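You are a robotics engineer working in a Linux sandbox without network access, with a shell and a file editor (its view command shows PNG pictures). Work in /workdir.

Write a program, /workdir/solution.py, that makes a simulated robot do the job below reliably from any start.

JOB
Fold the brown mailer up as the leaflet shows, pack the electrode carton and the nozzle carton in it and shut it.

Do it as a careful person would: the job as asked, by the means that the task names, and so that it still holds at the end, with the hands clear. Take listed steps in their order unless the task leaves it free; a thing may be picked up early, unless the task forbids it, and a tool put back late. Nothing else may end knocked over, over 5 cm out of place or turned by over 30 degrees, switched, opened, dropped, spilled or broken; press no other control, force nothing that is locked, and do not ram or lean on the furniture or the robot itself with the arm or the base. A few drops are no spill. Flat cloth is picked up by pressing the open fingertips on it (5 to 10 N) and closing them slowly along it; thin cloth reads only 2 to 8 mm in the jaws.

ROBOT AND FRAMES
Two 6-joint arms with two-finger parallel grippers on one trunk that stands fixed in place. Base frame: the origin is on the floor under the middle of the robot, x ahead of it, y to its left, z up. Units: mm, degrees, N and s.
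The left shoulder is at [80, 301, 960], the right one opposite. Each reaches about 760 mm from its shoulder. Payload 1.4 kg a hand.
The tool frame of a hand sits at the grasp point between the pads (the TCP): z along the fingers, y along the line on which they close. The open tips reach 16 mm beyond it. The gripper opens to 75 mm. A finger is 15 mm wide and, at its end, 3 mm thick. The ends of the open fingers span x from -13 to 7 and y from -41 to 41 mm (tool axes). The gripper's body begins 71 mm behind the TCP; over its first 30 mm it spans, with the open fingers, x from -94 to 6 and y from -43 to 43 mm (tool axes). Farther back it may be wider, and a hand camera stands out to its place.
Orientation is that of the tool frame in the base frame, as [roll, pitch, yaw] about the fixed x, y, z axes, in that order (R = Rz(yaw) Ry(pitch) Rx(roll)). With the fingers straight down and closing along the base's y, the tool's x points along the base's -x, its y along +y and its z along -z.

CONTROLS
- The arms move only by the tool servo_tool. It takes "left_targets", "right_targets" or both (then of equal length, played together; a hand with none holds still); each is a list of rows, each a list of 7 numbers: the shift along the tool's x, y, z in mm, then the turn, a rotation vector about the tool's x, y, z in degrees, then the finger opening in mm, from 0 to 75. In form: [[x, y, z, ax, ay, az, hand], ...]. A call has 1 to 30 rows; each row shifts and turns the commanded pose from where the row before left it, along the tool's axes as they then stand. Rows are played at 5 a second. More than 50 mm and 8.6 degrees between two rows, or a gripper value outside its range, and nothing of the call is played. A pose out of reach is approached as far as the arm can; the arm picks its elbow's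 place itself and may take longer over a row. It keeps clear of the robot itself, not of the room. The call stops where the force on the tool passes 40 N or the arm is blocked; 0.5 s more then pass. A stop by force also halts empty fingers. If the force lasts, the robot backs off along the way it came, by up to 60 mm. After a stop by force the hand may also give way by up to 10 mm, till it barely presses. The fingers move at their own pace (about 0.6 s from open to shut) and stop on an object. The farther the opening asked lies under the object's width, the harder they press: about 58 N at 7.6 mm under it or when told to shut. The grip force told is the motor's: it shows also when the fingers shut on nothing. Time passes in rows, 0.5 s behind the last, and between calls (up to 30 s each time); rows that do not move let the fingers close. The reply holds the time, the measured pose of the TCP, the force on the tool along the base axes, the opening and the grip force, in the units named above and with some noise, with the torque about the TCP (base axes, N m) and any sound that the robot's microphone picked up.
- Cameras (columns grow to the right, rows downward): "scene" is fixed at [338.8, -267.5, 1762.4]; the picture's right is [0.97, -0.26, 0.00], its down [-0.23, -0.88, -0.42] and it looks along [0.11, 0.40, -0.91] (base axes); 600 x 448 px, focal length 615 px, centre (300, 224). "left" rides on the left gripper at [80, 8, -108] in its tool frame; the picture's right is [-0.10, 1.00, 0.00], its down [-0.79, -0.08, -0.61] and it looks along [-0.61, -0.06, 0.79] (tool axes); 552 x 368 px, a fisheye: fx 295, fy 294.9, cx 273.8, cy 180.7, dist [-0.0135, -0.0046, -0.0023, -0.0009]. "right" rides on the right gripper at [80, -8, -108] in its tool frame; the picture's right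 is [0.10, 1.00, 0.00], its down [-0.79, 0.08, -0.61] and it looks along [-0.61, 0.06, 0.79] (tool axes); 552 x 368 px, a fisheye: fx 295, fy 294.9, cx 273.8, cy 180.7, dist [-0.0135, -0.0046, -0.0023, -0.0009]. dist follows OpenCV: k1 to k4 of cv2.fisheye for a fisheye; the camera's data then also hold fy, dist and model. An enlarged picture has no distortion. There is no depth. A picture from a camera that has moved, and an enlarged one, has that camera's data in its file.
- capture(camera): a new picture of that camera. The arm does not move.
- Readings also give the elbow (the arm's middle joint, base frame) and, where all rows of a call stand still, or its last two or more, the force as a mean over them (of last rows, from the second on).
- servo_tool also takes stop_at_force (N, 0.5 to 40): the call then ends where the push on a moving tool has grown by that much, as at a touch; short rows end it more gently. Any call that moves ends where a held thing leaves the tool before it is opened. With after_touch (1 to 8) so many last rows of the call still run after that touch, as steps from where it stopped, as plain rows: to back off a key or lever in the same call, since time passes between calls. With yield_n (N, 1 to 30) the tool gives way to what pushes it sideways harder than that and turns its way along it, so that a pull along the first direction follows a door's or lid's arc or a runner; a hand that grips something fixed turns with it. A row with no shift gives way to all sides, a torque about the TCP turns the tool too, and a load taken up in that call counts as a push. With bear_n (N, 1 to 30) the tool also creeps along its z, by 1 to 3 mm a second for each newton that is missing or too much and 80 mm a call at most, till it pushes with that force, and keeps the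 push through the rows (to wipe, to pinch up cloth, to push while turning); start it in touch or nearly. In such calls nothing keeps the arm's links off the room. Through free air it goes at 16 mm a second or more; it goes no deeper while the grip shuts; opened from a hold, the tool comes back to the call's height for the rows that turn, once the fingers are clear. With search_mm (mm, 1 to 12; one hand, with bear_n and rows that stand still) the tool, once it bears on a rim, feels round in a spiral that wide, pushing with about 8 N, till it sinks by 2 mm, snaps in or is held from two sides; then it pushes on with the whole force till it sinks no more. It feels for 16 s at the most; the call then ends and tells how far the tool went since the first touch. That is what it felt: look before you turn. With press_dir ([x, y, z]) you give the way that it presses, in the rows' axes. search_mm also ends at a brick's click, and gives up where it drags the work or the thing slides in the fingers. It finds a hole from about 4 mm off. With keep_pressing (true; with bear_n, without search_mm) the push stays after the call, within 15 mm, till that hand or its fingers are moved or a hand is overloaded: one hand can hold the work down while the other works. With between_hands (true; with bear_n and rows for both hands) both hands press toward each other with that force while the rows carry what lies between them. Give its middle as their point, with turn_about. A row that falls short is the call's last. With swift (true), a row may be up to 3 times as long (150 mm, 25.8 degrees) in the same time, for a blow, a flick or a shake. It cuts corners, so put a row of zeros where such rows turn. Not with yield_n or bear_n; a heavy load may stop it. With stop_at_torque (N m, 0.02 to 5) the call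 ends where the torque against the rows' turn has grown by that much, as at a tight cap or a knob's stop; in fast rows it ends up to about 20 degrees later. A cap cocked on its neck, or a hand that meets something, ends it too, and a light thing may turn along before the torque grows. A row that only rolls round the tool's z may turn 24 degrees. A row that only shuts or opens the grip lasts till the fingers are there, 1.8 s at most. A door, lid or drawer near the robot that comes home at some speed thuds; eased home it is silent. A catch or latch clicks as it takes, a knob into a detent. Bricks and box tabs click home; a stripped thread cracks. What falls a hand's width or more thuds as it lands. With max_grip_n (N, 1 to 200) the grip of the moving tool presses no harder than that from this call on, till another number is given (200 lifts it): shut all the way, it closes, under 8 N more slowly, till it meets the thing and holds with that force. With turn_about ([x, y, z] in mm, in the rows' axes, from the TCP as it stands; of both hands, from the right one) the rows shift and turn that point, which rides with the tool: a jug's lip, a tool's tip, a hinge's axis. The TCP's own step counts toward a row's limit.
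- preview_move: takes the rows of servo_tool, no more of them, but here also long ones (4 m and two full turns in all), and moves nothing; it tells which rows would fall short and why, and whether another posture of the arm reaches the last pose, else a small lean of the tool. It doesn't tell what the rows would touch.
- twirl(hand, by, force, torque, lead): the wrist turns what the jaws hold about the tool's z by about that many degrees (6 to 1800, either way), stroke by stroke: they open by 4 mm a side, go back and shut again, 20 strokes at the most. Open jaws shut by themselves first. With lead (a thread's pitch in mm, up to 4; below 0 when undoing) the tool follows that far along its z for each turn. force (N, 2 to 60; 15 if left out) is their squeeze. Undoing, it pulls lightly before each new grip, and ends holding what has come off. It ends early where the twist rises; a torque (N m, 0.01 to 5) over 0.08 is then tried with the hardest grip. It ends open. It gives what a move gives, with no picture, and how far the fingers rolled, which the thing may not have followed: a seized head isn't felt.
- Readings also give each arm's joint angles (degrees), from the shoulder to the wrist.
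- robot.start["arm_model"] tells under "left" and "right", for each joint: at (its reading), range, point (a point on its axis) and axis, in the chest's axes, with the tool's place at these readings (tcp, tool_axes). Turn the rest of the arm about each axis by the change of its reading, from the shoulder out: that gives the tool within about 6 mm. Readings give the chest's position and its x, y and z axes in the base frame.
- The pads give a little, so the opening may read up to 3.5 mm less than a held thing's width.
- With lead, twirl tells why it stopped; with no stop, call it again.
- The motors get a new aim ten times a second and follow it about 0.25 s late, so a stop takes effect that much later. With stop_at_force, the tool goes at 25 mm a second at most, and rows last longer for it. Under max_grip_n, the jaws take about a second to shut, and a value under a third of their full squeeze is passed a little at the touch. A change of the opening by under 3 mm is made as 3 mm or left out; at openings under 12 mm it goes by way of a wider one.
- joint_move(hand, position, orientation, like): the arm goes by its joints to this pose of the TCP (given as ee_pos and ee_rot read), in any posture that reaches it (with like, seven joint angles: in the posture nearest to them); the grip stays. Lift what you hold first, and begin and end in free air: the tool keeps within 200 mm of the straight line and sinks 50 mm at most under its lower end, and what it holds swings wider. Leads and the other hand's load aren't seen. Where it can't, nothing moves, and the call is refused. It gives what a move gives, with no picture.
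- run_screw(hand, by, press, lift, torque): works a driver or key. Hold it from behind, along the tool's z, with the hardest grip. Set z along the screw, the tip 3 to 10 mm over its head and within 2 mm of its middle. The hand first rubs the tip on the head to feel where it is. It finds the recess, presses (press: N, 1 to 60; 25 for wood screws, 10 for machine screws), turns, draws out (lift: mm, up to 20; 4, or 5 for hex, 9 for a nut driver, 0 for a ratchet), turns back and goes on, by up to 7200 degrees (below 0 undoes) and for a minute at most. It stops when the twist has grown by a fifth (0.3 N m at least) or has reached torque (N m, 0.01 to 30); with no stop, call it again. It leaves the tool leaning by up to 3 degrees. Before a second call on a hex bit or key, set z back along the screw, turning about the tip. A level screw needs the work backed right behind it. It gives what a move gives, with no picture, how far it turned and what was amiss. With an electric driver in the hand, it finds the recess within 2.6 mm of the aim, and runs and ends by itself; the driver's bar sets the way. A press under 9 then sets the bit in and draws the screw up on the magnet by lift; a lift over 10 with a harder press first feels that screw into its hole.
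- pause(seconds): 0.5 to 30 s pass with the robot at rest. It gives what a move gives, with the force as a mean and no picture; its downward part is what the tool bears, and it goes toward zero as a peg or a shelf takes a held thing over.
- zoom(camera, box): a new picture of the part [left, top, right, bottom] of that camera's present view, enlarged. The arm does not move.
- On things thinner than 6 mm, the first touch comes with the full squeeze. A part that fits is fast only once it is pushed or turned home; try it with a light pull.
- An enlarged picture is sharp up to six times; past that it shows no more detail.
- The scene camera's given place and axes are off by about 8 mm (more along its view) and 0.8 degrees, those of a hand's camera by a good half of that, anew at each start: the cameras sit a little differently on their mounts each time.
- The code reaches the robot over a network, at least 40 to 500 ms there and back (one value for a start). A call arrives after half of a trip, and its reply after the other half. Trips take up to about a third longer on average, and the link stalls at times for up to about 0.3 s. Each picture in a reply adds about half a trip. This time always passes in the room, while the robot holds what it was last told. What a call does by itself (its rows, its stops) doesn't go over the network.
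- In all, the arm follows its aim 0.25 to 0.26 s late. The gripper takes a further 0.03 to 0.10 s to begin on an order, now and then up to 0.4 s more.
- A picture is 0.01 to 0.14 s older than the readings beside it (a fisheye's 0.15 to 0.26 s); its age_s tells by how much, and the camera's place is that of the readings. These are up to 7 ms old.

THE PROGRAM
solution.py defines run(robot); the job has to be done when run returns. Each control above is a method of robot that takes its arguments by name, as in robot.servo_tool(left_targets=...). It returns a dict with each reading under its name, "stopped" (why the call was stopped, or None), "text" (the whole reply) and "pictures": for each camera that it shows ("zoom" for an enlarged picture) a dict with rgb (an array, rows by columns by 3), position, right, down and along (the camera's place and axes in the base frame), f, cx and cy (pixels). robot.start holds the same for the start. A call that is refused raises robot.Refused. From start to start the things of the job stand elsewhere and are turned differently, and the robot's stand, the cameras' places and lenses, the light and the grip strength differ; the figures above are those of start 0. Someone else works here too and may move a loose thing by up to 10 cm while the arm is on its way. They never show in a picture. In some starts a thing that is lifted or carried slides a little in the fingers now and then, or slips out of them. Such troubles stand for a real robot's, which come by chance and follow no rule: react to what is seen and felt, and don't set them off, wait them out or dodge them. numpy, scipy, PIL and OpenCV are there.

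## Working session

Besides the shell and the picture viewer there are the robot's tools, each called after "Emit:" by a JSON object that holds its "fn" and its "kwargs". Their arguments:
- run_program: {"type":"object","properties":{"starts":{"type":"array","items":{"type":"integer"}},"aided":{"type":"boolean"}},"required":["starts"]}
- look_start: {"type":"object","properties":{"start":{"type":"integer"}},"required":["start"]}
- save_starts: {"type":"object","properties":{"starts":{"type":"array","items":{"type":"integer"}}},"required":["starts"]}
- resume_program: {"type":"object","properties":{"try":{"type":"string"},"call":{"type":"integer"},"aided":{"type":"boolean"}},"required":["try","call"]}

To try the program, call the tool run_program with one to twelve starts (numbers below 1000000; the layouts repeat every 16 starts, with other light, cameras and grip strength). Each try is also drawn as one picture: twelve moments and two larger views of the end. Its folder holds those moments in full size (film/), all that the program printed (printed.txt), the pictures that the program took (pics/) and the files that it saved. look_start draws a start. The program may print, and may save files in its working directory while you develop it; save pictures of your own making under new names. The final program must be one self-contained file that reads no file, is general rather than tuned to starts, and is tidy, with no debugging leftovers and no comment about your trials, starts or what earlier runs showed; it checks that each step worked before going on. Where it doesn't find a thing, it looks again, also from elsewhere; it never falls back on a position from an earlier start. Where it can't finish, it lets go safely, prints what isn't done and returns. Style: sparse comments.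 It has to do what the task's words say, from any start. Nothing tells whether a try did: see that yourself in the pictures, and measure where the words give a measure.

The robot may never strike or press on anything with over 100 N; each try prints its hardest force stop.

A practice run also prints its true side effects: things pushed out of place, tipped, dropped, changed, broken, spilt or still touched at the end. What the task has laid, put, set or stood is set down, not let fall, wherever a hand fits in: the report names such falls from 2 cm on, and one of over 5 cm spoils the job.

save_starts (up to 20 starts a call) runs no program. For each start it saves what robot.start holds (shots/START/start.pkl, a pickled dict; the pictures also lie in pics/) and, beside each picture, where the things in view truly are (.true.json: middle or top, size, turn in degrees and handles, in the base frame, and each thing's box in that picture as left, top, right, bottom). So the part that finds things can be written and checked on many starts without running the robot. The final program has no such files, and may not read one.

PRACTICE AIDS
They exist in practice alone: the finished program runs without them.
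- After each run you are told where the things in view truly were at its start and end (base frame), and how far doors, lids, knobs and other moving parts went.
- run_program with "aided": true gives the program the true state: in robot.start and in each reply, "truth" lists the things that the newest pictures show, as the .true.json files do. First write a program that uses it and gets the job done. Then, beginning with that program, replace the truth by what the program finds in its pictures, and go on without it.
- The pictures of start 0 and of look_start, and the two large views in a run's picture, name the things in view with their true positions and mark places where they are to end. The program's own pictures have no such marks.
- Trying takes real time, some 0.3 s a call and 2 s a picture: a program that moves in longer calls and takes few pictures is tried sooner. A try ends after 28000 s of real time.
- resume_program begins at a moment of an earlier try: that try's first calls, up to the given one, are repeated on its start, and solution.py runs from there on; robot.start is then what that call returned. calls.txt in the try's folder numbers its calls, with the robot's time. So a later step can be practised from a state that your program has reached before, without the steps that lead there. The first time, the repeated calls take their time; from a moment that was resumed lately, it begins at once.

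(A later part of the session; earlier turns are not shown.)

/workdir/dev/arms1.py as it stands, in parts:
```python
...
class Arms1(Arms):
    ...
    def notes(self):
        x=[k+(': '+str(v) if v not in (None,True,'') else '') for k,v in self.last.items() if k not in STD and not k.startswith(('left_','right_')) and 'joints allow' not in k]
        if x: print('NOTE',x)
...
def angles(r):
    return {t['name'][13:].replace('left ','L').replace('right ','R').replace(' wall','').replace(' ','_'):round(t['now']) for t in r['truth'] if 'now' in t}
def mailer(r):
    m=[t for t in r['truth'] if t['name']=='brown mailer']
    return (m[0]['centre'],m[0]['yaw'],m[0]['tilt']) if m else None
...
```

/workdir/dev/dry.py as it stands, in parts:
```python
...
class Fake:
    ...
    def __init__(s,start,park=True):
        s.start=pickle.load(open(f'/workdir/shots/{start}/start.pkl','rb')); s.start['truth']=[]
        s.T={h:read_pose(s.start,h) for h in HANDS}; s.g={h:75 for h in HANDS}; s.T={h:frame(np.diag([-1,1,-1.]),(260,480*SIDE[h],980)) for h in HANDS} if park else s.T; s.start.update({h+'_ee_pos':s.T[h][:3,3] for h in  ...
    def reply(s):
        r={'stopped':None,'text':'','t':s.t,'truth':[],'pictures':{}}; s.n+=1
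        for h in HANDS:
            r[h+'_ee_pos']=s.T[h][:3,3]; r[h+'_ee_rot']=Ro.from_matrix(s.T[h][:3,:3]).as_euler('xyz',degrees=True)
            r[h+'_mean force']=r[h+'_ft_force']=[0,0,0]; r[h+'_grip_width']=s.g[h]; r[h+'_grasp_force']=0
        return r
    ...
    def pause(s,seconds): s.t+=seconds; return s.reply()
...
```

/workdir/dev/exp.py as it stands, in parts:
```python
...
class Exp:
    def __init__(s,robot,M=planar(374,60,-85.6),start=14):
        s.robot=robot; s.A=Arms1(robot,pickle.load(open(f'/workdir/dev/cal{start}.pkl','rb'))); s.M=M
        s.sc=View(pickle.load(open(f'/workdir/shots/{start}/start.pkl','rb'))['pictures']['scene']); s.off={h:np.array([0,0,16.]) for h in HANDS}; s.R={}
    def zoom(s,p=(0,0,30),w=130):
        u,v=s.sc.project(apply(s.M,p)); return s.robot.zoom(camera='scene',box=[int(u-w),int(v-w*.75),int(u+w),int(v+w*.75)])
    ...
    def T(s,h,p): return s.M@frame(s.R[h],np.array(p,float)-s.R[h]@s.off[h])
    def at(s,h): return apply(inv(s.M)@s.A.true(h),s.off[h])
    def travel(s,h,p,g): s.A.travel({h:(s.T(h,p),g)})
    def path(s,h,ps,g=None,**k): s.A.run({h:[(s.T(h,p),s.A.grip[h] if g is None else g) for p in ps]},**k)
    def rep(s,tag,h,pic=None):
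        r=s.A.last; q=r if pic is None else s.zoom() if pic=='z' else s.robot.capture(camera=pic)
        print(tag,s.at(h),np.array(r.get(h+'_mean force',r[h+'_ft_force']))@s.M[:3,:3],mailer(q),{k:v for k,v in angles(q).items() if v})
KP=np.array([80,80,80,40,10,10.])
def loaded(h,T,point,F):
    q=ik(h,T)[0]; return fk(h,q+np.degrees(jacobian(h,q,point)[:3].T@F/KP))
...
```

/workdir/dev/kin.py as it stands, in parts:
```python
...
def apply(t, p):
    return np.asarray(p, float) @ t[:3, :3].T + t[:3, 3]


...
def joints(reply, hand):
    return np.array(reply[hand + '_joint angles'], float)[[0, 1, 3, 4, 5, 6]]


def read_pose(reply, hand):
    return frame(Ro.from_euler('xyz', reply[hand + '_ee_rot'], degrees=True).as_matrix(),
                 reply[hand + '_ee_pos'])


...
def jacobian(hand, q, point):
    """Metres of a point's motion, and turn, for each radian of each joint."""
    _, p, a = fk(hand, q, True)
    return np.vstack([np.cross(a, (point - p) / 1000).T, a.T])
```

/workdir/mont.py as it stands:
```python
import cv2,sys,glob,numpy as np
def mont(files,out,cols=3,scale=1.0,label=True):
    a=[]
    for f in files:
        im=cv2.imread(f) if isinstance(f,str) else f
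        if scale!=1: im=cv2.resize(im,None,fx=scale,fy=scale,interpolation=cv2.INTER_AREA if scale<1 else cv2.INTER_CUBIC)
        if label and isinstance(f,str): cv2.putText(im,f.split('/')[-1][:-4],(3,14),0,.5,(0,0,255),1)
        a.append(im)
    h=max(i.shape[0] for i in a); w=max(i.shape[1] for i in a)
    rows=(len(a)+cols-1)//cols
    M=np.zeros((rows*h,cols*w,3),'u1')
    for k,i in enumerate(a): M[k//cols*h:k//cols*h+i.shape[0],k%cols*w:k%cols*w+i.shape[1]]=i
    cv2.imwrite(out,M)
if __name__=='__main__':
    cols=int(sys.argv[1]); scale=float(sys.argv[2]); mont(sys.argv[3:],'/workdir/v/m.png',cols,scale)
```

View /workdir/v/m.png

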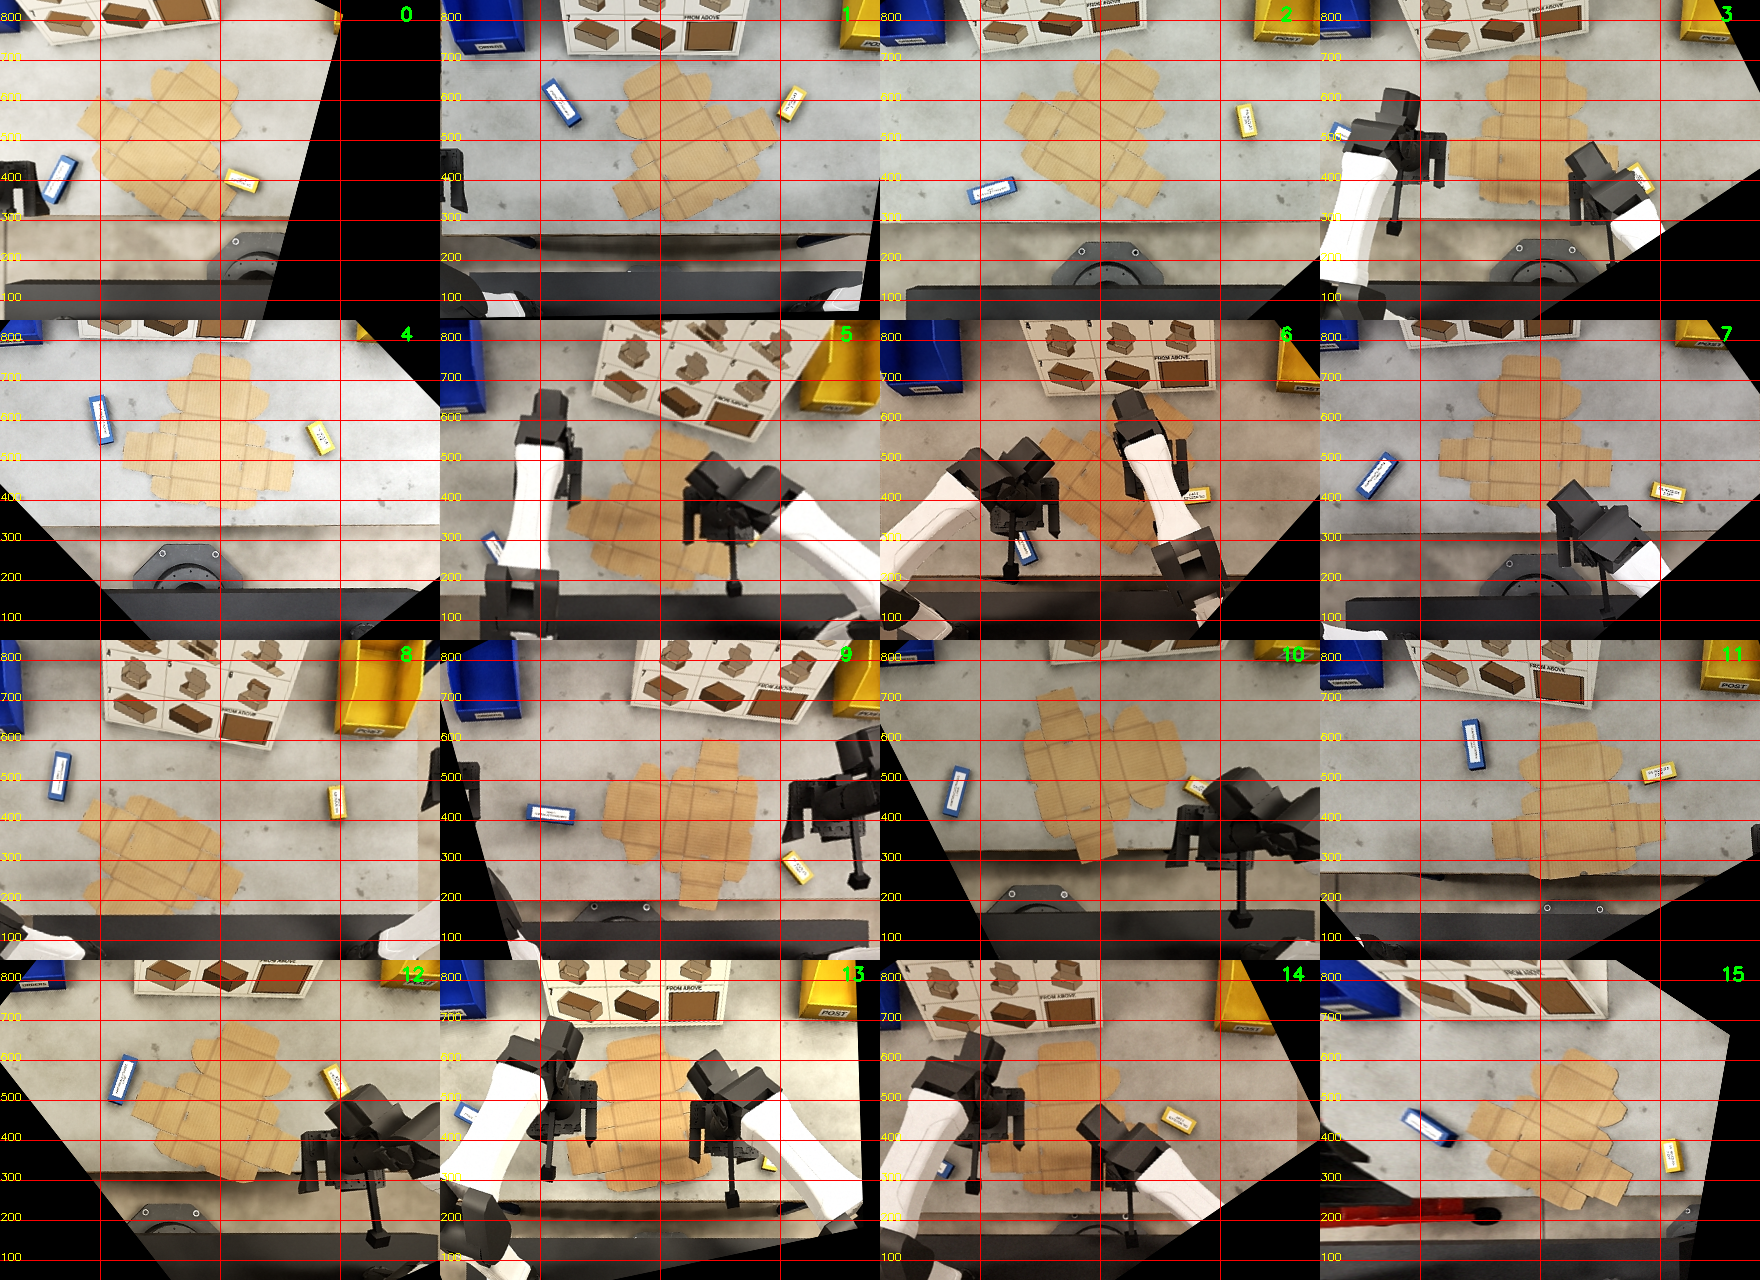

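```bash
cd /workdir; cat >> dev/exp.py <<'E'
def note(s,h):
    s.log.append((h,s.A.cmd[h],{k:v for k,v in s.A.last.items() if k.startswith(h)})); pickle.dump(s.log,open('log.pkl','wb'))
Exp.note=note
def poses(s,h,items,**k):
    """items: (point, along, back, grip, lower-finger offset)"""
    out=[]
    for p,d,b,g,off in items:
        R=aim(d,b); s.R[h]=R; s.off[h]=np.array(off,float); out.append((s.T(h,p),g))
    s.A.run({h:out},**k)
Exp.poses=poses
E
cat > solution.py <<'E'
import sys; sys.path.insert(0,'/workdir/dev')
from exp import *
def run(robot):
    E=Exp(robot); L,R=HANDS
    E.zoom()
    E.ori(R,[0,0,-1],[1,1,0]); E.travel(R,(170,-100,40),0)
    for p in ((0,0,3),(0,0,-4),(0,0,-9),(6,0,-9),(12,0,-9),(0,0,-9),(-8,0,-9),(0,0,-9),(0,6,-9),(0,12,-9),(0,-8,-9),(0,0,-9)):
        E.path(R,[np.add((170,-100,0),p)],hold=3); E.note(R); print(p,E.at(R),E.A.last['right_ft_force'])
    for d,b in (([.08,0,-1],[1,1,0]),([0,.08,-1],[1,1,0]),([0,0,-1],[1,.7,0])):
        E.ori(R,d,b); E.path(R,[(170,-100,-9)],hold=3); E.note(R)
    E.path(R,[(170,-100,40)])
    E.ori(L,[0,0,-1],[-1,1,0]); E.travel(L,(-70,-25,40),0); E.path(L,[(-70,-25,5),(-70,-25,-5)],hold=2,step=10); E.rep('hold',L); E.note(L)
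    def ori(t,g=40): t=np.radians(t); E.ori(R,[-np.sin(t),0,-np.cos(t)],[0,1,0],lower=g/2)
    Y=-27
    ori(12); E.travel(R,(216,Y,30),40); E.path(R,[(216,Y,4),(216,Y,-2.5)],hold=2,step=10); E.rep('touch',R)
    E.path(R,[(210,Y,-1.5),(204,Y,-1)],step=3,hold=1); E.rep('in',R)
    E.path(R,[(203,Y,6),(201,Y,30)],step=4,hold=1); E.rep('up',R,'z')
    for t,p in ((25,(201,Y,32)),(45,(201,Y,33)),(62,(201,Y,34))):
        ori(t); E.path(R,[p],turn=5)
    E.rep('roll',R,R)
    E.path(R,[(185,Y,26)],step=5,hold=1); E.rep('under',R,R)
E
python3 dev/dry.py 14 | grep -v "^(\|^hold\|^touch"
```

```text
DRY: call 19 arm gap (33, 15)
DRY: call 20 arm gap (33, 0)Traceback (most recent call last):
  File "/workdir/dev/dry.py", line 36, in <module>
    os.chdir('/tmp'); f=Fake(int(sys.argv[1])); m.run(f); print('calls',f.n,'time',round(f.t))
                                                ~~~~~^^^
  File "/workdir/solution.py", line 15, in run
    ori(12); E.travel(R,(216,Y,30),40); E.path(R,[(216,Y,4),(216,Y,-2.5)],hold=2,step=10); E.rep('touch',R)
             ~~~~~~~~^^^^^^^^^^^^^^^^^
  File "/workdir/dev/exp.py", line 12, in travel
    def travel(s,h,p,g): s.A.travel({h:(s.T(h,p),g)})
                         ~~~~~~~~~~^^^^^^^^^^^^^^^^^^
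  File "/workdir/dev/arms1.py", line 23, in travel
    qs={h:(ik(h,self.cmd[h])[0],ik(h,self.nominal(h,T))[0]) for h,(T,g) in goals.items()}
                                     ~~~~~~~~~~~~^^^^^
  File "/workdir/dev/arms1.py", line 13, in nominal
    if m<2: raise Exception(f'UNREACHABLE {h} {T[:3,3]} {q} {m}')
            ^^^^^^^^^^^^^^^^^^^^^^^^^^^^^^^^^^^^^^^^^^^^^^^^^^^^^
Exception: UNREACHABLE right [ 362.4 -141.2  789.8] [  24.3   20.5  128.8   28.1   78.2 -161.3] -42.01311146040382
```

```bash
cd /workdir; sed -i 's/-np.cos(t)\],\[0,1,0\]/-np.cos(t)],[0,-1,0]/; s/E.ori(L,\[0,0,-1\],\[-1,1,0\])/E.ori(L,[0,0,-1],[0,-1,0])/' solution.py; python3 dev/dry.py 14 | grep  "DRY\|calls"
```

```text
calls 31 time 49
```

Emit:
{"fn": "resume_program", "kwargs": {"try": "006_start14", "call": 1, "aided": true}}

```text
start 14: the program ran to its end; ended at 51 s after 31 calls; force stops 0; side effects: sp box is still touched; picture: runs/017_start14/film.png
truly, at the start (base frame, mm): brown mailer middle [374.0, 60.0, 741.0], turned -86.0 degrees; electrode carton middle [340.0, 415.0, 748.0], turned 61.0 degrees; brown mailer inside top [378.0, 61.0, 743.0], turned -86.0 degrees; nozzle carton middle [440.0, -198.0, 748.0], turned 62.0 degrees; brown mailer left wall top middle [362.0, 211.0, 741.0], turned to -0.0 degrees (shut 90.0, open 0.0); brown mailer left outer wall middle [365.0, 178.0, 741.0], turned to -0.0 degrees (shut 90.0, open 0.0); brown mailer right front ear middle [303.0, -53.0, 741.0], turned to -0.0 degrees (shut 90.0, open 0.0); brown mailer left inner wall middle [360.0, 243.0, 741.0], turned to -0.0 degrees (shut 90.0, open 0.0); brown mailer left front ear middle [286.0, 161.0, 741.0], turned to -0.0 degrees (shut 90.0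, open 0.0); brown mailer left back ear middle [445.0, 174.0, 741.0], turned to 0.0 degrees (shut 90.0, open 0.0); brown mailer front wall middle [293.0, 54.0, 741.0], turned to 0.0 degrees (shut 90.0, open 0.0); brown mailer right outer wall middle [383.0, -57.0, 741.0], turned to -0.0 degrees (shut 90.0, open 0.0); brown mailer right wall top middle [385.0, -90.0, 741.0], turned to -0.0 degrees (shut 90.0, open 0.0); brown mailer right inner wall middle [388.0, -122.0, 741.0], turned to -0.0 degrees (shut 90.0, open 0.0); brown mailer back wall middle [455.0, 67.0, 741.0], turned to -0.0 degrees (shut 90.0, open 0.0); brown mailer left lid wing middle [526.0, 171.0, 741.0], turned to 0.0 degrees (shut 90.0, open 0.0)
truly, at the end (base frame, mm): brown mailer middle [374.0, 60.0, 741.0], turned -86.0 degrees; electrode carton middle [340.0, 415.0, 748.0], turned 61.0 degrees; brown mailer inside top [378.0, 61.0, 743.0], turned -86.0 degrees; nozzle carton middle [440.0, -198.0, 748.0], turned 62.0 degrees; brown mailer left outer wall middle [365.0, 178.0, 741.0], turned to 0.0 degrees (shut 90.0, open 0.0); brown mailer right inner wall middle [388.0, -122.0, 742.0], turned to -0.0 degrees (shut 90.0, open 0.0); brown mailer left front ear middle [286.0, 161.0, 742.0], turned to 0.0 degrees (shut 90.0, open 0.0); brown mailer right wall top middle [385.0, -90.0, 742.0], turned to -0.0 degrees (shut 90.0, open 0.0); brown mailer left wall top middle [362.0, 211.0, 742.0], turned to -0.0 degrees (shut 90.0, open 0.0); brown mailer front wall middle [293.0, 54.0, 742.0], turned to 0.0 degrees (shut 90.0, open 0.0); brown mailer right outer wall middle [383.0, -57.0, 742.0], turned to -0.0 degrees (shut 90.0, open 0.0); brown mailer left back ear middle [445.0, 174.0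, 741.0], turned to 0.0 degrees (shut 90.0, open 0.0); brown mailer right front ear middle [303.0, -53.0, 742.0], turned to -0.0 degrees (shut 90.0, open 0.0); brown mailer left inner wall middle [360.0, 243.0, 742.0], turned to -0.0 degrees (shut 90.0, open 0.0); brown mailer back wall middle [455.0, 67.0, 742.0], turned to -0.0 degrees (shut 90.0, open 0.0); brown mailer right back ear middle [461.0, -41.0, 742.0], turned to -0.0 degrees (shut 90.0, open 0.0)
truly, parts that move: brown mailer left wall top turns from 90 (shut) to 0 (open) degrees: -0 at the start, -0 to -0 on the way, -0 at the end; brown mailer left outer wall turns from 90 (shut) to 0 (open) degrees: -0 at the start, -0 to -0 on the way, 0 at the end; brown mailer right front ear turns from 90 (shut) to 0 (open) degrees: -0 at the start, -0 to -0 on the way, -0 at the end; brown mailer left inner wall turns from 90 (shut) to 0 (open) degrees: -0 at the start, -0 to -0 on the way, -0 at the end; brown mailer left front ear turns from 90 (shut) to 0 (open) degrees: -0 at the start, -0 to -0 on the way, 0 at the end; brown mailer left back ear turns from 90 (shut) to 0 (open) degrees: 0 at the start, 0 to 0 on the way, 0 at the end; brown mailer front wall turns from 90 (shut) to 0 (open) degrees: 0 at the start, 0 to 0 on the way, 0 at the end; brown mailer right outer wall turns from 90 (shut) to 0 (open) degrees: -0 at the start, -0 to -0 on the way, -0 at the end
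(0, 0, 3) [169.2 -99.7   4.7] [0.0, 0.2, 0.9]
(0, 0, -4) [169.  -99.7  -2.2] [-0.1, 0.5, 0.5]
(0, 0, -9) [169.7 -99.7  -3.5] [-4.1, -0.2, 15.1]
(6, 0, -9) [170.5 -99.5  -3.5] [-4.3, 5.0, 18.4]
(12, 0, -9) [171.4 -99.2  -3.7] [-7.0, 6.2, 20.8]
(0, 0, -9) [169.8 -99.7  -3.4] [-3.1, -0.9, 13.9]
(-8, 0, -9) [ 168.2 -100.8   -3.2] [-1.6, -2.0, 14.1]
(0, 0, -9) [169.8 -99.7  -3.4] [-2.8, 2.0, 15.0]
(0, 6, -9) [170.4 -99.1  -3.8] [-6.8, 2.0, 18.5]
(0, 12, -9) [170.5 -98.5  -3.5] [-7.7, 3.2, 18.6]
(0, -8, -9) [ 168.9 -100.8   -3.3] [0.6, 1.8, 13.6]
(0, 0, -9) [169.8 -99.6  -3.2] [-3.0, 0.6, 11.8]
hold [-68.8 -25.8   2.2] [-0.8  0.4 13.9] ([374.0, 60.0, 741.0], -86.0, 0) {}
touch [215.5 -26.3   0.1] [0.3 0.1 0.9] ([374.0, 60.0, 741.0], -86.0, 0) {}
in [203.5 -25.2   1. ] [ 0.6 -1.3  0.4] ([374.0, 60.0, 741.0], -86.0, 0) {}
up [200.8 -26.3  30.8] [ 0.6  1.3 -1.9] ([374.0, 60.0, 741.0], -86.0, 0) {}
roll [199.7 -25.6  36.5] [-0.3 -1.4  0.8] ([374.0, 60.0, 741.0], -86.0, 0) {}
under [185.3 -25.3  28.2] [0.1 0.5 0.8] ([374.0, 60.0, 741.0], -86.0, 0) {}
```

```bash
cd /workdir; python3 - <<'E'
import pickle,sys
sys.path.insert(0,'dev')
from exp import *
np.set_printoptions(precision=2)
L=pickle.load(open('runs/017_start14/log.pkl','rb'))
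Es=[];Ts=[]
for h,cmd,r in L:
    q=joints(r,h); T=read_pose(r,h); qc=ik(h,cmd)[0]; q2=ik(h,T)[0]
    W=np.r_[r.get(h+'_mean force',r[h+'_ft_force']),r[h+'_wrist_torque']]
    tau=jacobian(h,q2,T[:3,3]).T@W
    print(h,qc-q2,'tau',tau); Es.append(np.radians(qc-q2)); Ts.append(tau)
Es=np.array(Es);Ts=np.array(Ts)
for j in range(6): print(j,np.polyfit(Es[:-1,j],-Ts[:-1,j],1),np.corrcoef(Es[:-1,j],Ts[:-1,j])[0,1])
print(L[3][2])
E
```

```text
right [-0.07  0.35  0.   -0.08  0.02 -0.38] tau [ 0.04 -0.17 -0.05  0.05  0.02 -0.01]
right [-0.1   0.31  0.12 -0.27  0.01 -0.31] tau [ 0.04 -0.16 -0.16 -0.02  0.01 -0.01]
right [-0.12  0.93  0.34 -1.29 -0.2  -0.43] tau [ 0.53 -3.98 -1.38  0.61  0.15  0.12]
right [-0.53  0.93  0.51 -0.8   0.34 -0.84] tau [ 1.98 -5.06 -2.88 -0.04 -0.32 -0.02]
right [-0.41  1.08  0.54 -0.22  1.72 -0.63] tau [ 2.51 -5.66 -3.07  0.03 -0.63  0.02]
right [-0.11  1.06  0.16 -1.13 -0.2  -0.12] tau [ 0.51 -3.37 -1.17  0.57  0.12  0.05]
right [-0.11  0.86  0.14 -2.05 -1.44 -0.36] tau [ 0.07 -3.21 -0.73  0.83  0.48  0.06]
right [-0.3   0.84  0.46 -1.39 -0.5  -0.81] tau [ 1.18 -4.05 -2.26  0.03 -0.15  0.  ]
right [-0.39  0.96  0.3  -2.21  0.32 -0.87] tau [ 1.66 -4.32 -1.34  0.83 -0.24  0.15]
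right [-0.54  1.13  0.27 -3.24  1.13 -1.06] tau [ 1.98 -4.32 -1.05  1.07 -0.46  0.21]
right [ 0.04  0.71  0.53 -0.19 -1.23 -0.18] tau [ 0.16 -3.32 -2.25 -0.27  0.37 -0.08]
right [-0.21  1.03  0.22 -1.15 -0.4  -0.52] tau [ 0.8  -2.8  -0.76  0.6  -0.06  0.11]
right [-0.17  1.17  0.03 -1.01 -0.3  -0.23] tau [ 0.64 -3.3  -1.22  0.54  0.12  0.12]
right [-0.29  0.95  0.5  -1.64 -0.6  -0.39] tau [ 1.12 -3.84 -1.89  0.11  0.01 -0.01]
right [-0.17  1.07  0.01 -1.14 -0.38 -0.08] tau [ 0.76 -3.36 -1.21  0.58  0.08  0.06]
left [-0.03  0.92  0.46 -1.56  0.45  0.16] tau [-0.26 -4.31 -2.1   0.44 -0.15 -0.06]
0 [243.     0.05] -0.9245440008144775
1 [266.68  -0.76] -0.7925422517734323
2 [218.89   0.37] -0.8444094885220761
3 [21.57  0.08] -0.8053475110406043
4 [19.43  0.07] -0.9223247317319153
5 [ 5.89 -0.  ] -0.39039615887683937
{'right_ee_pos': [290.6, -120.3, 754.1], 'right_ee_rot': [179.4, 1.0, -39.3], 'right_ft_force': [-4.3, 5.0, 18.4], 'right_mean force': [-4.89, 4.77, 18.66], 'right_wrist_torque': [-0.02, -0.05, 0.0], 'right_grip_width': 0.0, 'right_grasp_force': 45.1, 'right_joint angles': [45.9, 26.3, 0.0, 130.5, 23.9, 89.0, -94.7], 'right_elbow': [155.0, -201.0, 1197.1], "right joints allow a turn about the tool's z of": [220.0, -20.0]}
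```

```bash
cd /workdir; sed -i 's/KP=np.array(\[80,80,80,40,10,10.\])/KP=np.array([240,240,240,22,20,15.])/' dev/exp.py
cat > solution.py <<'E'
import sys; sys.path.insert(0,'/workdir/dev')
from exp import *
def run(robot):
    E=Exp(robot); L,R=HANDS
    E.zoom()
    E.ori(L,[0,0,-1],[0,-1,0]); E.travel(L,(-70,-25,40),0); E.path(L,[(-70,-25,5),(-70,-25,-5)],hold=2,step=10); E.rep('hold',L); E.note(L)
    def ori(t,g=40): t=np.radians(t); E.ori(R,[-np.sin(t),0,-np.cos(t)],[0,-1,0],lower=g/2)
    Y=-27
    ori(12); E.travel(R,(216,Y,30),40); E.path(R,[(216,Y,4),(216,Y,-8)],hold=2,step=10); E.rep('touch',R); z=E.at(R)[2]
    E.path(R,[(216,Y,z),(210,Y,z),(204,Y,z)],step=3,hold=1); E.rep('in',R)
    E.path(R,[(203,Y,6),(201,Y,30)],step=4,hold=1); E.rep('up',R,'z')
    for t,p in ((25,(201,Y,32)),(45,(201,Y,33)),(62,(201,Y,34))):
        ori(t); E.path(R,[p],turn=5)
    E.rep('roll',R,R)
    E.path(R,[(185,Y,26)],step=5,hold=1); E.rep('under',R,R)
E
```

```text
(no output)
```

Emit:
{"fn": "resume_program", "kwargs": {"try": "006_start14", "call": 1, "aided": true}}

```text
start 14: the program ran to its end; ended at 24 s after 14 calls; force stops 0; side effects: sp box is still touched; picture: runs/018_start14/film.png
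truly, at the start (base frame, mm): brown mailer middle [374.0, 60.0, 741.0], turned -86.0 degrees; electrode carton middle [340.0, 415.0, 748.0], turned 61.0 degrees; brown mailer inside top [378.0, 61.0, 743.0], turned -86.0 degrees; nozzle carton middle [440.0, -198.0, 748.0], turned 62.0 degrees; brown mailer left wall top middle [362.0, 211.0, 741.0], turned to -0.0 degrees (shut 90.0, open 0.0); brown mailer left outer wall middle [365.0, 178.0, 741.0], turned to -0.0 degrees (shut 90.0, open 0.0); brown mailer right front ear middle [303.0, -53.0, 741.0], turned to -0.0 degrees (shut 90.0, open 0.0); brown mailer left inner wall middle [360.0, 243.0, 741.0], turned to -0.0 degrees (shut 90.0, open 0.0); brown mailer left front ear middle [286.0, 161.0, 741.0], turned to -0.0 degrees (shut 90.0, open 0.0); brown mailer left back ear middle [445.0, 174.0, 741.0], turned to 0.0 degrees (shut 90.0, open 0.0); brown mailer front wall middle [293.0, 54.0, 741.0], turned to 0.0 degrees (shut 90.0, open 0.0); brown mailer right outer wall middle [383.0, -57.0, 741.0], turned to -0.0 degrees (shut 90.0, open 0.0); brown mailer right wall top middle [385.0, -90.0, 741.0], turned to -0.0 degrees (shut 90.0, open 0.0); brown mailer right inner wall middle [388.0, -122.0, 741.0], turned to -0.0 degrees (shut 90.0, open 0.0); brown mailer back wall middle [455.0, 67.0, 741.0], turned to -0.0 degrees (shut 90.0, open 0.0); brown mailer left lid wing middle [526.0, 171.0, 741.0], turned to 0.0 degrees (shut 90.0, open 0.0)
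truly, at the end (base frame, mm): brown mailer middle [374.0, 60.0, 741.0], turned -86.0 degrees; electrode carton middle [340.0, 415.0, 748.0], turned 61.0 degrees; brown mailer inside top [378.0, 61.0, 743.0], turned -86.0 degrees; nozzle carton middle [440.0, -198.0, 748.0], turned 62.0 degrees; brown mailer left outer wall middle [365.0, 178.0, 741.0], turned to 0.0 degrees (shut 90.0, open 0.0); brown mailer right inner wall middle [388.0, -122.0, 742.0], turned to -0.0 degrees (shut 90.0, open 0.0); brown mailer left front ear middle [286.0, 161.0, 742.0], turned to 0.0 degrees (shut 90.0, open 0.0); brown mailer right wall top middle [385.0, -90.0, 742.0], turned to -0.0 degrees (shut 90.0, open 0.0); brown mailer left wall top middle [362.0, 211.0, 742.0], turned to -0.0 degrees (shut 90.0, open 0.0); brown mailer front wall middle [293.0, 54.0, 742.0], turned to 0.0 degrees (shut 90.0, open 0.0); brown mailer right outer wall middle [383.0, -57.0, 742.0], turned to 0.0 degrees (shut 90.0, open 0.0); brown mailer left back ear middle [445.0, 174.0, 741.0], turned to 0.0 degrees (shut 90.0, open 0.0); brown mailer right front ear middle [303.0, -53.0, 742.0], turned to -0.0 degrees (shut 90.0, open 0.0); brown mailer left inner wall middle [360.0, 243.0, 742.0], turned to -0.0 degrees (shut 90.0, open 0.0); brown mailer back wall middle [455.0, 67.0, 742.0], turned to -0.0 degrees (shut 90.0, open 0.0); brown mailer right back ear middle [461.0, -41.0, 742.0], turned to -0.0 degrees (shut 90.0, open 0.0)
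truly, parts that move: brown mailer left wall top turns from 90 (shut) to 0 (open) degrees: -0 at the start, -0 to -0 on the way, -0 at the end; brown mailer left outer wall turns from 90 (shut) to 0 (open) degrees: -0 at the start, -0 to -0 on the way, 0 at the end; brown mailer right front ear turns from 90 (shut) to 0 (open) degrees: -0 at the start, -0 to -0 on the way, -0 at the end; brown mailer left inner wall turns from 90 (shut) to 0 (open) degrees: -0 at the start, -0 to -0 on the way, -0 at the end; brown mailer left front ear turns from 90 (shut) to 0 (open) degrees: -0 at the start, -0 to -0 on the way, 0 at the end; brown mailer left back ear turns from 90 (shut) to 0 (open) degrees: 0 at the start, 0 to 0 on the way, 0 at the end; brown mailer front wall turns from 90 (shut) to 0 (open) degrees: 0 at the start, 0 to 0 on the way, 0 at the end; brown mailer right outer wall turns from 90 (shut) to 0 (open) degrees: -0 at the start, -0 to -0 on the way, 0 at the end
hold [-68.2 -25.4   2.2] [-1.5 -1.  13.7] ([374.0, 60.0, 741.0], -86.0, 0) {}
touch [215.1 -26.5  -2.8] [ 0.6 -2.1  6.7] ([374.0, 60.0, 741.0], -86.0, 0) {}
in [208.8 -26.6  -0.8] [ 2.4 -1.2  0.4] ([374.0, 60.0, 741.0], -86.0, 0) {}
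up [202.3 -25.4  30.8] [ 0.2  0.4 -1.6] ([374.0, 60.0, 741.0], -86.0, 0) {}
roll [201.4 -26.2  36.5] [-0.1 -1.5  0.9] ([374.0, 60.0, 741.0], -86.0, 0) {}
under [185.4 -26.   28.1] [1.1 0.  0.7] ([374.0, 60.0, 741.0], -86.0, 0) {}
```

```bash
cd /workdir; ls runs/018_start14/pics runs/018_start14/film; python3 mont.py 3 1 runs/018_start14/pics/*.png
```

```text
runs/018_start14/film:
00_0s.png
01_0s.png
02_6s.png
03_6s.png
04_13s.png
05_13s.png
06_19s.png
07_19s.png
08_24s.png
09_24s.png
10_24s.png
11_24s.png

runs/018_start14/pics:
002_zoom.json
002_zoom.png
011_zoom.json
011_zoom.png
016_right.json
016_right.png
018_right.json
018_right.png
```

View /workdir/v/m.png

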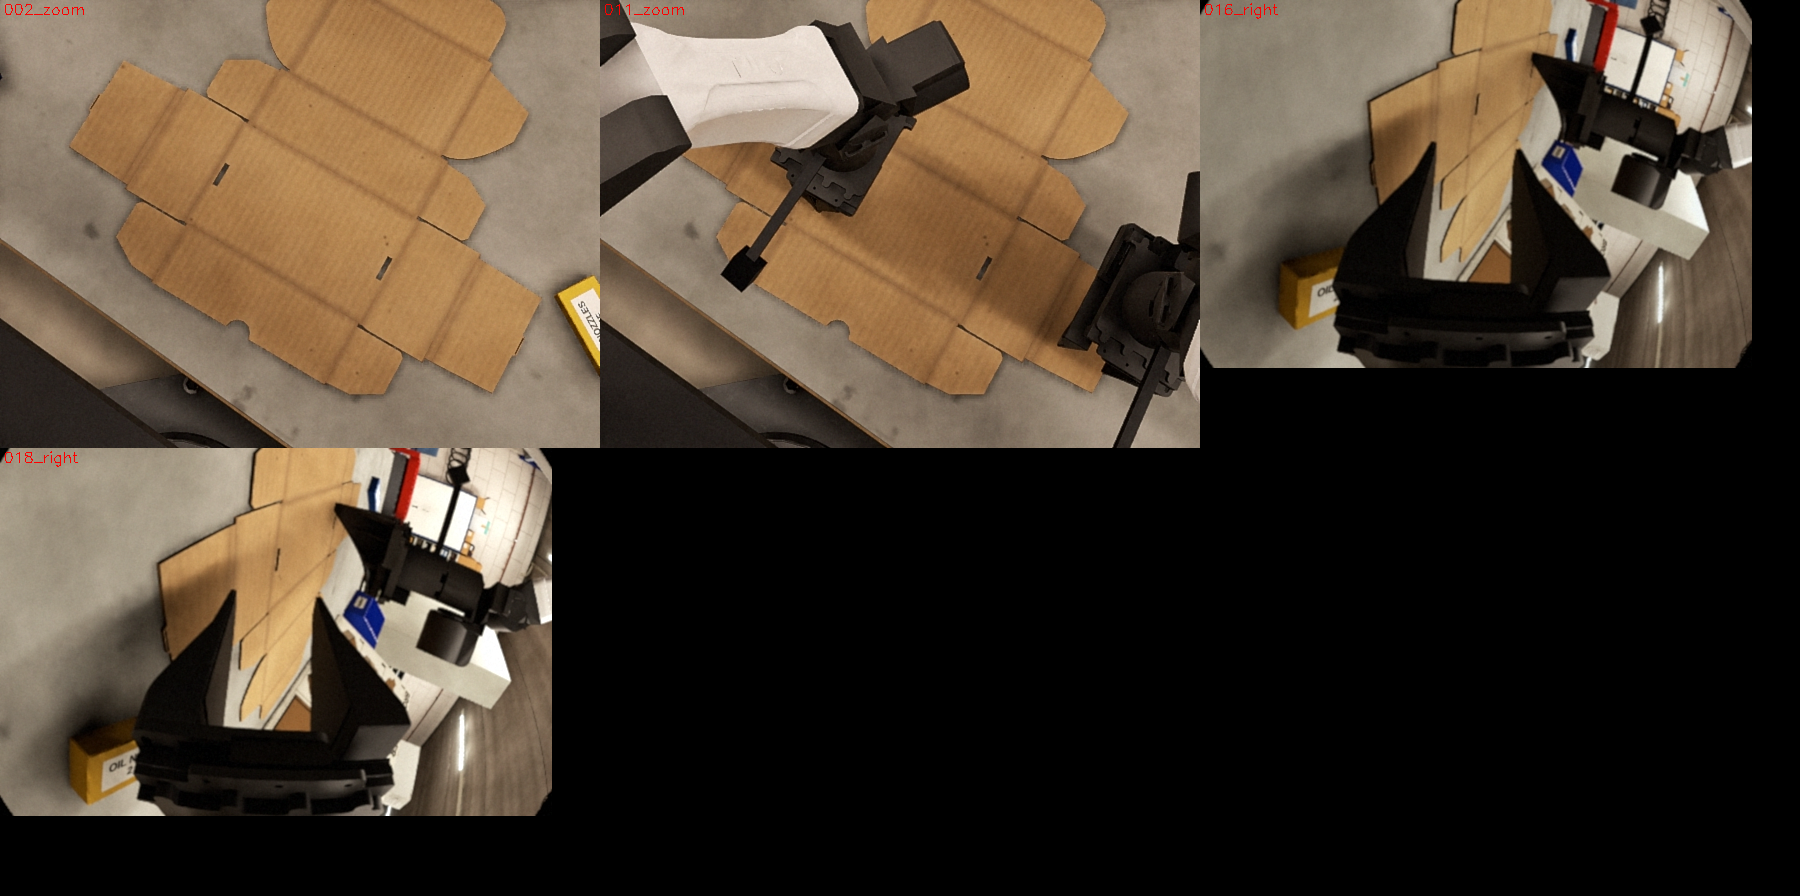

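```bash
cd /workdir; python3 - <<'E'
s=open('dev/exp.py').read()
s=s.replace("print(tag,s.at(h),np.array(r.get(h+'_mean force',r[h+'_ft_force']))@s.M[:3,:3],mailer(q),","print(tag,s.at(h),np.array(r.get(h+'_mean force',r[h+'_ft_force']))@s.M[:3,:3],'g',r[h+'_grip_width'],r[h+'_grasp_force'],short(mailer(q)),")
s+='''
def short(m): return '' if m is None else '%d,%d,%d/%d/%d'%(*m[0],m[1],m[2])
def seq(s,h,items,**k):
    """items: (point, R, offset, force, grip)"""
    out=[]
    for p,R,off,F,g in items:
        s.R[h]=R; s.off[h]=np.array(off,float); out.append((loaded(h,s.T(h,p),apply(s.M,p),s.M[:3,:3]@np.array(F,float)),g))
    s.A.run({h:out},**k)
Exp.seq=seq
'''
open('dev/exp.py','w').write(s)
s=open('dev/arms1.py').read()
s=s.replace("and 'joints allow' not in k]","and 'joints allow' not in k and 'stops so far' not in k]")
open('dev/arms1.py','w').write(s)
E
cat > solution.py <<'E'
import sys; sys.path.insert(0,'/workdir/dev')
from exp import *
def run(robot):
    E=Exp(robot); L,R=HANDS
    E.zoom()
    X=45
    def O(t): t=np.radians(t); return aim([0,-np.sin(t),-np.cos(t)],[1,0,0])
    E.R[R]=O(-2.6); E.off[R]=np.array([0,0,16.]); E.travel(R,(X,-79,30),75)
    E.seq(R,[((X,-79,2),O(-2.6),(0,0,16),(0,0,0),75),((X,-79,-1),O(-2.6),(0,0,16),(0,0,-14),75)],step=10,hold=2); E.rep('down',R)
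    E.seq(R,[((X,-79,-1),O(-2.6),(0,0,16),(0,0,-14),64)],hold=3); E.rep('close',R)
    E.seq(R,[((X,-47,0),O(-2.),(0,-32,16),(0,0,-16),0)],hold=5,max_grip_n=8); E.rep('grip',R)
    for t in (3,8,15,25,35):
        g=E.A.last['right_grip_width']
        E.seq(R,[((X,-47,0),O(t),(0,-g/2,16),(0,0,-16),0)],hold=2,turn=2.5); E.rep(t,R)
    E.rep('pic',R,R)
E
python3 dev/dry.py 14 | grep  "DRY\|calls"
```

```text
Traceback (most recent call last):
  File "/workdir/dev/dry.py", line 36, in <module>
    os.chdir('/tmp'); f=Fake(int(sys.argv[1])); m.run(f); print('calls',f.n,'time',round(f.t))
                                                ~~~~~^^^
  File "/workdir/solution.py", line 14, in run
    E.seq(R,[((X,-47,0),O(t),(0,-g/2,16),(0,0,-16),0)],hold=2,turn=2.5); E.rep(t,R)
    ~~~~~^^^^^^^^^^^^^^^^^^^^^^^^^^^^^^^^^^^^^^^^^^^^^^^^^^^^^^^^^^^^^^
  File "/workdir/dev/exp.py", line 41, in seq
    s.A.run({h:out},**k)
    ~~~~~~~^^^^^^^^^^^^^
  File "/workdir/dev/arms1.py", line 19, in run
    r=self.play({h:[(self.nominal(h,T),g) for T,g in p] for h,p in paths.items()},**kw); self.notes(); return r
                     ~~~~~~~~~~~~^^^^^
  File "/workdir/dev/arms1.py", line 13, in nominal
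    if m<2: raise Exception(f'UNREACHABLE {h} {T[:3,3]} {q} {m}')
            ^^^^^^^^^^^^^^^^^^^^^^^^^^^^^^^^^^^^^^^^^^^^^^^^^^^^^
Exception: UNREACHABLE right [346.6  17.5 734. ] [ 45.9  80.5  32.3  85.3  74.  -54.1] -3.193598910157263
```

Emit:
{"fn": "resume_program", "kwargs": {"try": "006_start14", "call": 1, "aided": true}}

```text
start 14: the program crashed; ended at 20 s after 9 calls; force stops 0; side effects: sp box is still touched; picture: runs/019_start14/film.png
truly, at the start (base frame, mm): brown mailer middle [374.0, 60.0, 741.0], turned -86.0 degrees; electrode carton middle [340.0, 415.0, 748.0], turned 61.0 degrees; brown mailer inside top [378.0, 61.0, 743.0], turned -86.0 degrees; nozzle carton middle [440.0, -198.0, 748.0], turned 62.0 degrees; brown mailer left wall top middle [362.0, 211.0, 741.0], turned to -0.0 degrees (shut 90.0, open 0.0); brown mailer left outer wall middle [365.0, 178.0, 741.0], turned to -0.0 degrees (shut 90.0, open 0.0); brown mailer right front ear middle [303.0, -53.0, 741.0], turned to -0.0 degrees (shut 90.0, open 0.0); brown mailer left inner wall middle [360.0, 243.0, 741.0], turned to -0.0 degrees (shut 90.0, open 0.0); brown mailer left front ear middle [286.0, 161.0, 741.0], turned to -0.0 degrees (shut 90.0, open 0.0); brown mailer left back ear middle [445.0, 174.0, 741.0], turned to 0.0 degrees (shut 90.0, open 0.0); brown mailer front wall middle [293.0, 54.0, 741.0], turned to 0.0 degrees (shut 90.0, open 0.0); brown mailer right outer wall middle [383.0, -57.0, 741.0], turned to -0.0 degrees (shut 90.0, open 0.0); brown mailer right wall top middle [385.0, -90.0, 741.0], turned to -0.0 degrees (shut 90.0, open 0.0); brown mailer right inner wall middle [388.0, -122.0, 741.0], turned to -0.0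 degrees (shut 90.0, open 0.0); brown mailer back wall middle [455.0, 67.0, 741.0], turned to -0.0 degrees (shut 90.0, open 0.0); brown mailer left lid wing middle [526.0, 171.0, 741.0], turned to 0.0 degrees (shut 90.0, open 0.0)
truly, at the end (base frame, mm): brown mailer middle [363.0, 59.0, 742.0], turned -86.0 degrees; electrode carton middle [340.0, 415.0, 748.0], turned 61.0 degrees; brown mailer inside top [367.0, 59.0, 743.0], turned -86.0 degrees; nozzle carton middle [440.0, -198.0, 748.0], turned 62.0 degrees; brown mailer front wall middle [283.0, 54.0, 743.0], turned to 2.8 degrees (shut 90.0, open 0.0); brown mailer right front ear middle [292.0, -53.0, 743.0], turned to 0.0 degrees (shut 90.0, open 0.0); brown mailer right outer wall middle [372.0, -59.0, 742.0], turned to 0.1 degrees (shut 90.0, open 0.0); brown mailer right wall top middle [374.0, -91.0, 742.0], turned to -0.0 degrees (shut 90.0, open 0.0); brown mailer back wall middle [444.0, 65.0, 742.0], turned to -0.0 degrees (shut 90.0, open 0.0); brown mailer right back ear middle [450.0, -42.0, 742.0], turned to 0.0 degrees (shut 90.0, open 0.0); brown mailer right inner wall middle [376.0, -123.0, 742.0], turned to -0.0 degrees (shut 90.0, open 0.0); brown mailer left front ear middle [277.0, 161.0, 743.0], turned to -0.0 degrees (shut 90.0, open 0.0); brown mailer left outer wall middle [355.0, 177.0, 742.0], turned to 0.1 degrees (shut 90.0, open 0.0); brown mailer left back ear middle [435.0, 172.0, 742.0], turned to 0.2 degrees (shut 90.0, open 0.0); brown mailer left wall top middle [353.0, 210.0, 742.0], turned to 0.0 degrees (shut 90.0, open 0.0); brown mailer lid middle [524.0, 70.0, 742.0], turned to 0.0 degrees (shut 90.0, open 0.0)
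truly, parts that move: brown mailer left wall top turns from 90 (shut) to 0 (open) degrees: -0 at the start, -0 to -0 on the way, 0 at the end; brown mailer left outer wall turns from 90 (shut) to 0 (open) degrees: -0 at the start, -0 to 0.3 on the way, 0.1 at the end; brown mailer right front ear turns from 90 (shut) to 0 (open) degrees: -0 at the start, -0 to -0 on the way, 0 at the end; brown mailer left inner wall turns from 90 (shut) to 0 (open) degrees: -0 at the start, -0 to -0 on the way, 0 at the end; brown mailer left front ear turns from 90 (shut) to 0 (open) degrees: -0 at the start, -0 to -0 on the way, -0 at the end; brown mailer left back ear turns from 90 (shut) to 0 (open) degrees: 0 at the start, 0 to 0.2 on the way, 0.2 at the end; brown mailer front wall turns from 90 (shut) to 0 (open) degrees: 0 at the start, 0 to 11.4 on the way, 2.8 at the end; brown mailer right outer wall turns from 90 (shut) to 0 (open) degrees: -0 at the start, -0 to 0.2 on the way, 0.1 at the end
down [ 44.8 -80.9  -2.3] [-2.4  2.  14.2] g 74.8 0.1 374,60,741/-86/0 {}
close [ 45.3 -80.6  -2.4] [-0.9 -0.8 12.8] g 65.3 9.1 371,60,742/-86/0 {}
grip [ 45.6 -49.3  -1.8] [-0.8 -1.2 16.3] g 65.3 8.6 371,60,741/-86/0 {}
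3 [ 45.9 -48.4  -1.9] [-0.3 -2.8 16.1] g 65.1 7.6 371,60,741/-86/0 {'front': 5}
8 [ 45.8 -48.   -1.8] [-0.9 -2.8 16.1] g 64.8 5.9 371,60,741/-86/0 {'front': 11}
15 [ 45.3 -42.5  -3.7] [-1.7  1.1 13.7] g 38.1 0.0 369,60,742/-86/0 {'front': 3}
25 [ 43.7 -45.1  -7.4] [ 0.9 -1.1  9.6] g 0.0 0.1 363,59,742/-86/0 {'front': 3}
Traceback (most recent call last):
  File "solution.py", line 14, in run
    E.seq(R,[((X,-47,0),O(t),(0,-g/2,16),(0,0,-16),0)],hold=2,turn=2.5); E.rep(t,R)
    ~~~~~^^^^^^^^^^^^^^^^^^^^^^^^^^^^^^^^^^^^^^^^^^^^^^^^^^^^^^^^^^^^^^
  File "/workdir/dev/exp.py", line 41, in seq
    s.A.run({h:out},**k)
    ~~~~~~~^^^^^^^^^^^^^
  File "/workdir/dev/arms1.py", line 19, in run
    r=self.play({h:[(self.nominal(h,T),g) for T,g in p] for h,p in paths.items()},**kw); self.notes(); return r
                     ~~~~~~~~~~~~^^^^^
  File "/workdir/dev/arms1.py", line 13, in nominal
    if m<2: raise Exception(f'UNREACHABLE {h} {T[:3,3]} {q} {m}')
            ^^^^^^^^^^^^^^^^^^^^^^^^^^^^^^^^^^^^^^^^^^^^^^^^^^^^^
Exception: UNREACHABLE right [337.8   4.2 729.3] [ 43.9  91.6  14.3 100.8  69.5 -58.9] -28.592804704442464
```

```bash
cd /workdir; sed -i "s/round(t\['now'\]) for t in/round(t['now'],1) for t in/" dev/arms1.py; sed -i 's/for k,v in angles(q).items() if v}/for k,v in angles(q).items() if abs(v)>.9}/' dev/exp.py
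cat > solution.py <<'E'
import sys; sys.path.insert(0,'/workdir/dev')
from exp import *
def run(robot):
    E=Exp(robot); L,R=HANDS
    E.zoom()
    X=45
    def O(t): t=np.radians(t); return aim([0,-np.sin(t),-np.cos(t)],[1,0,0])
    E.R[R]=O(-2.6); E.off[R]=np.array([0,0,16.]); E.travel(R,(X,-79,30),75)
    E.seq(R,[((X,-79,2),O(-2.6),(0,0,16),(0,0,0),75),((X,-79,-1.5),O(-2.6),(0,0,16),(0,0,-16),75)],step=10,hold=2); E.rep('down',R)
    E.seq(R,[((X,-79,-1.5),O(-2.6),(0,0,16),(0,0,-16),62)],hold=3,max_grip_n=14); E.rep('close',R)
    def st(t,g,w=None,N=22,**k): E.seq(R,[((X,-48.5,-1.5),O(t),(0,-(w or g)/2,16),(0,0,-N),g)],**k)
    def wall(): return angles(E.A.last)['front']
    def span(a): a=np.radians(a); return 5+59.5*np.cos(a)
    st(10,62,64,turn=4,hold=2); E.rep('lift',R)
    for i in range(3):
        st(10 if i==0 else 22,70,hold=2); E.rep('rel',R)
        st(0,70,turn=8); w=span(wall()); st(0,w-3,w,hold=3); E.rep('grip',R)
        st(22,w-4,w-1,turn=4,hold=2); E.rep('lift',R)
    st(22,70,hold=2); E.rep('rel',R); st(0,70)
    for g in (40,25,12): st(0,g,hold=3,max_grip_n=20); E.rep(g,R)
    for t in (0,12,24):
        st(0,0,3,N=6,hold=4,max_grip_n=30); st(t,0,3,N=6,hold=2); E.rep(('pinch',t),R)
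        E.seq(R,[((X,-51.5,3),O(t/2),(0,0,16),(0,0,0),50)],hold=3); E.rep('free',R)
    E.A.last=robot.pause(seconds=20); E.rep('20s',R,R)
E
sed -i "s/s.start\['truth'\]=\[\]/s.start['truth']=[]/; s/'truth':\[\],'pictures'/'truth':[{'name':'brown mailer front wall','now':10.}],'pictures'/" dev/dry.py
python3 dev/dry.py 14 | grep  "DRY\|calls"
```

```text
calls 33 time 69
```

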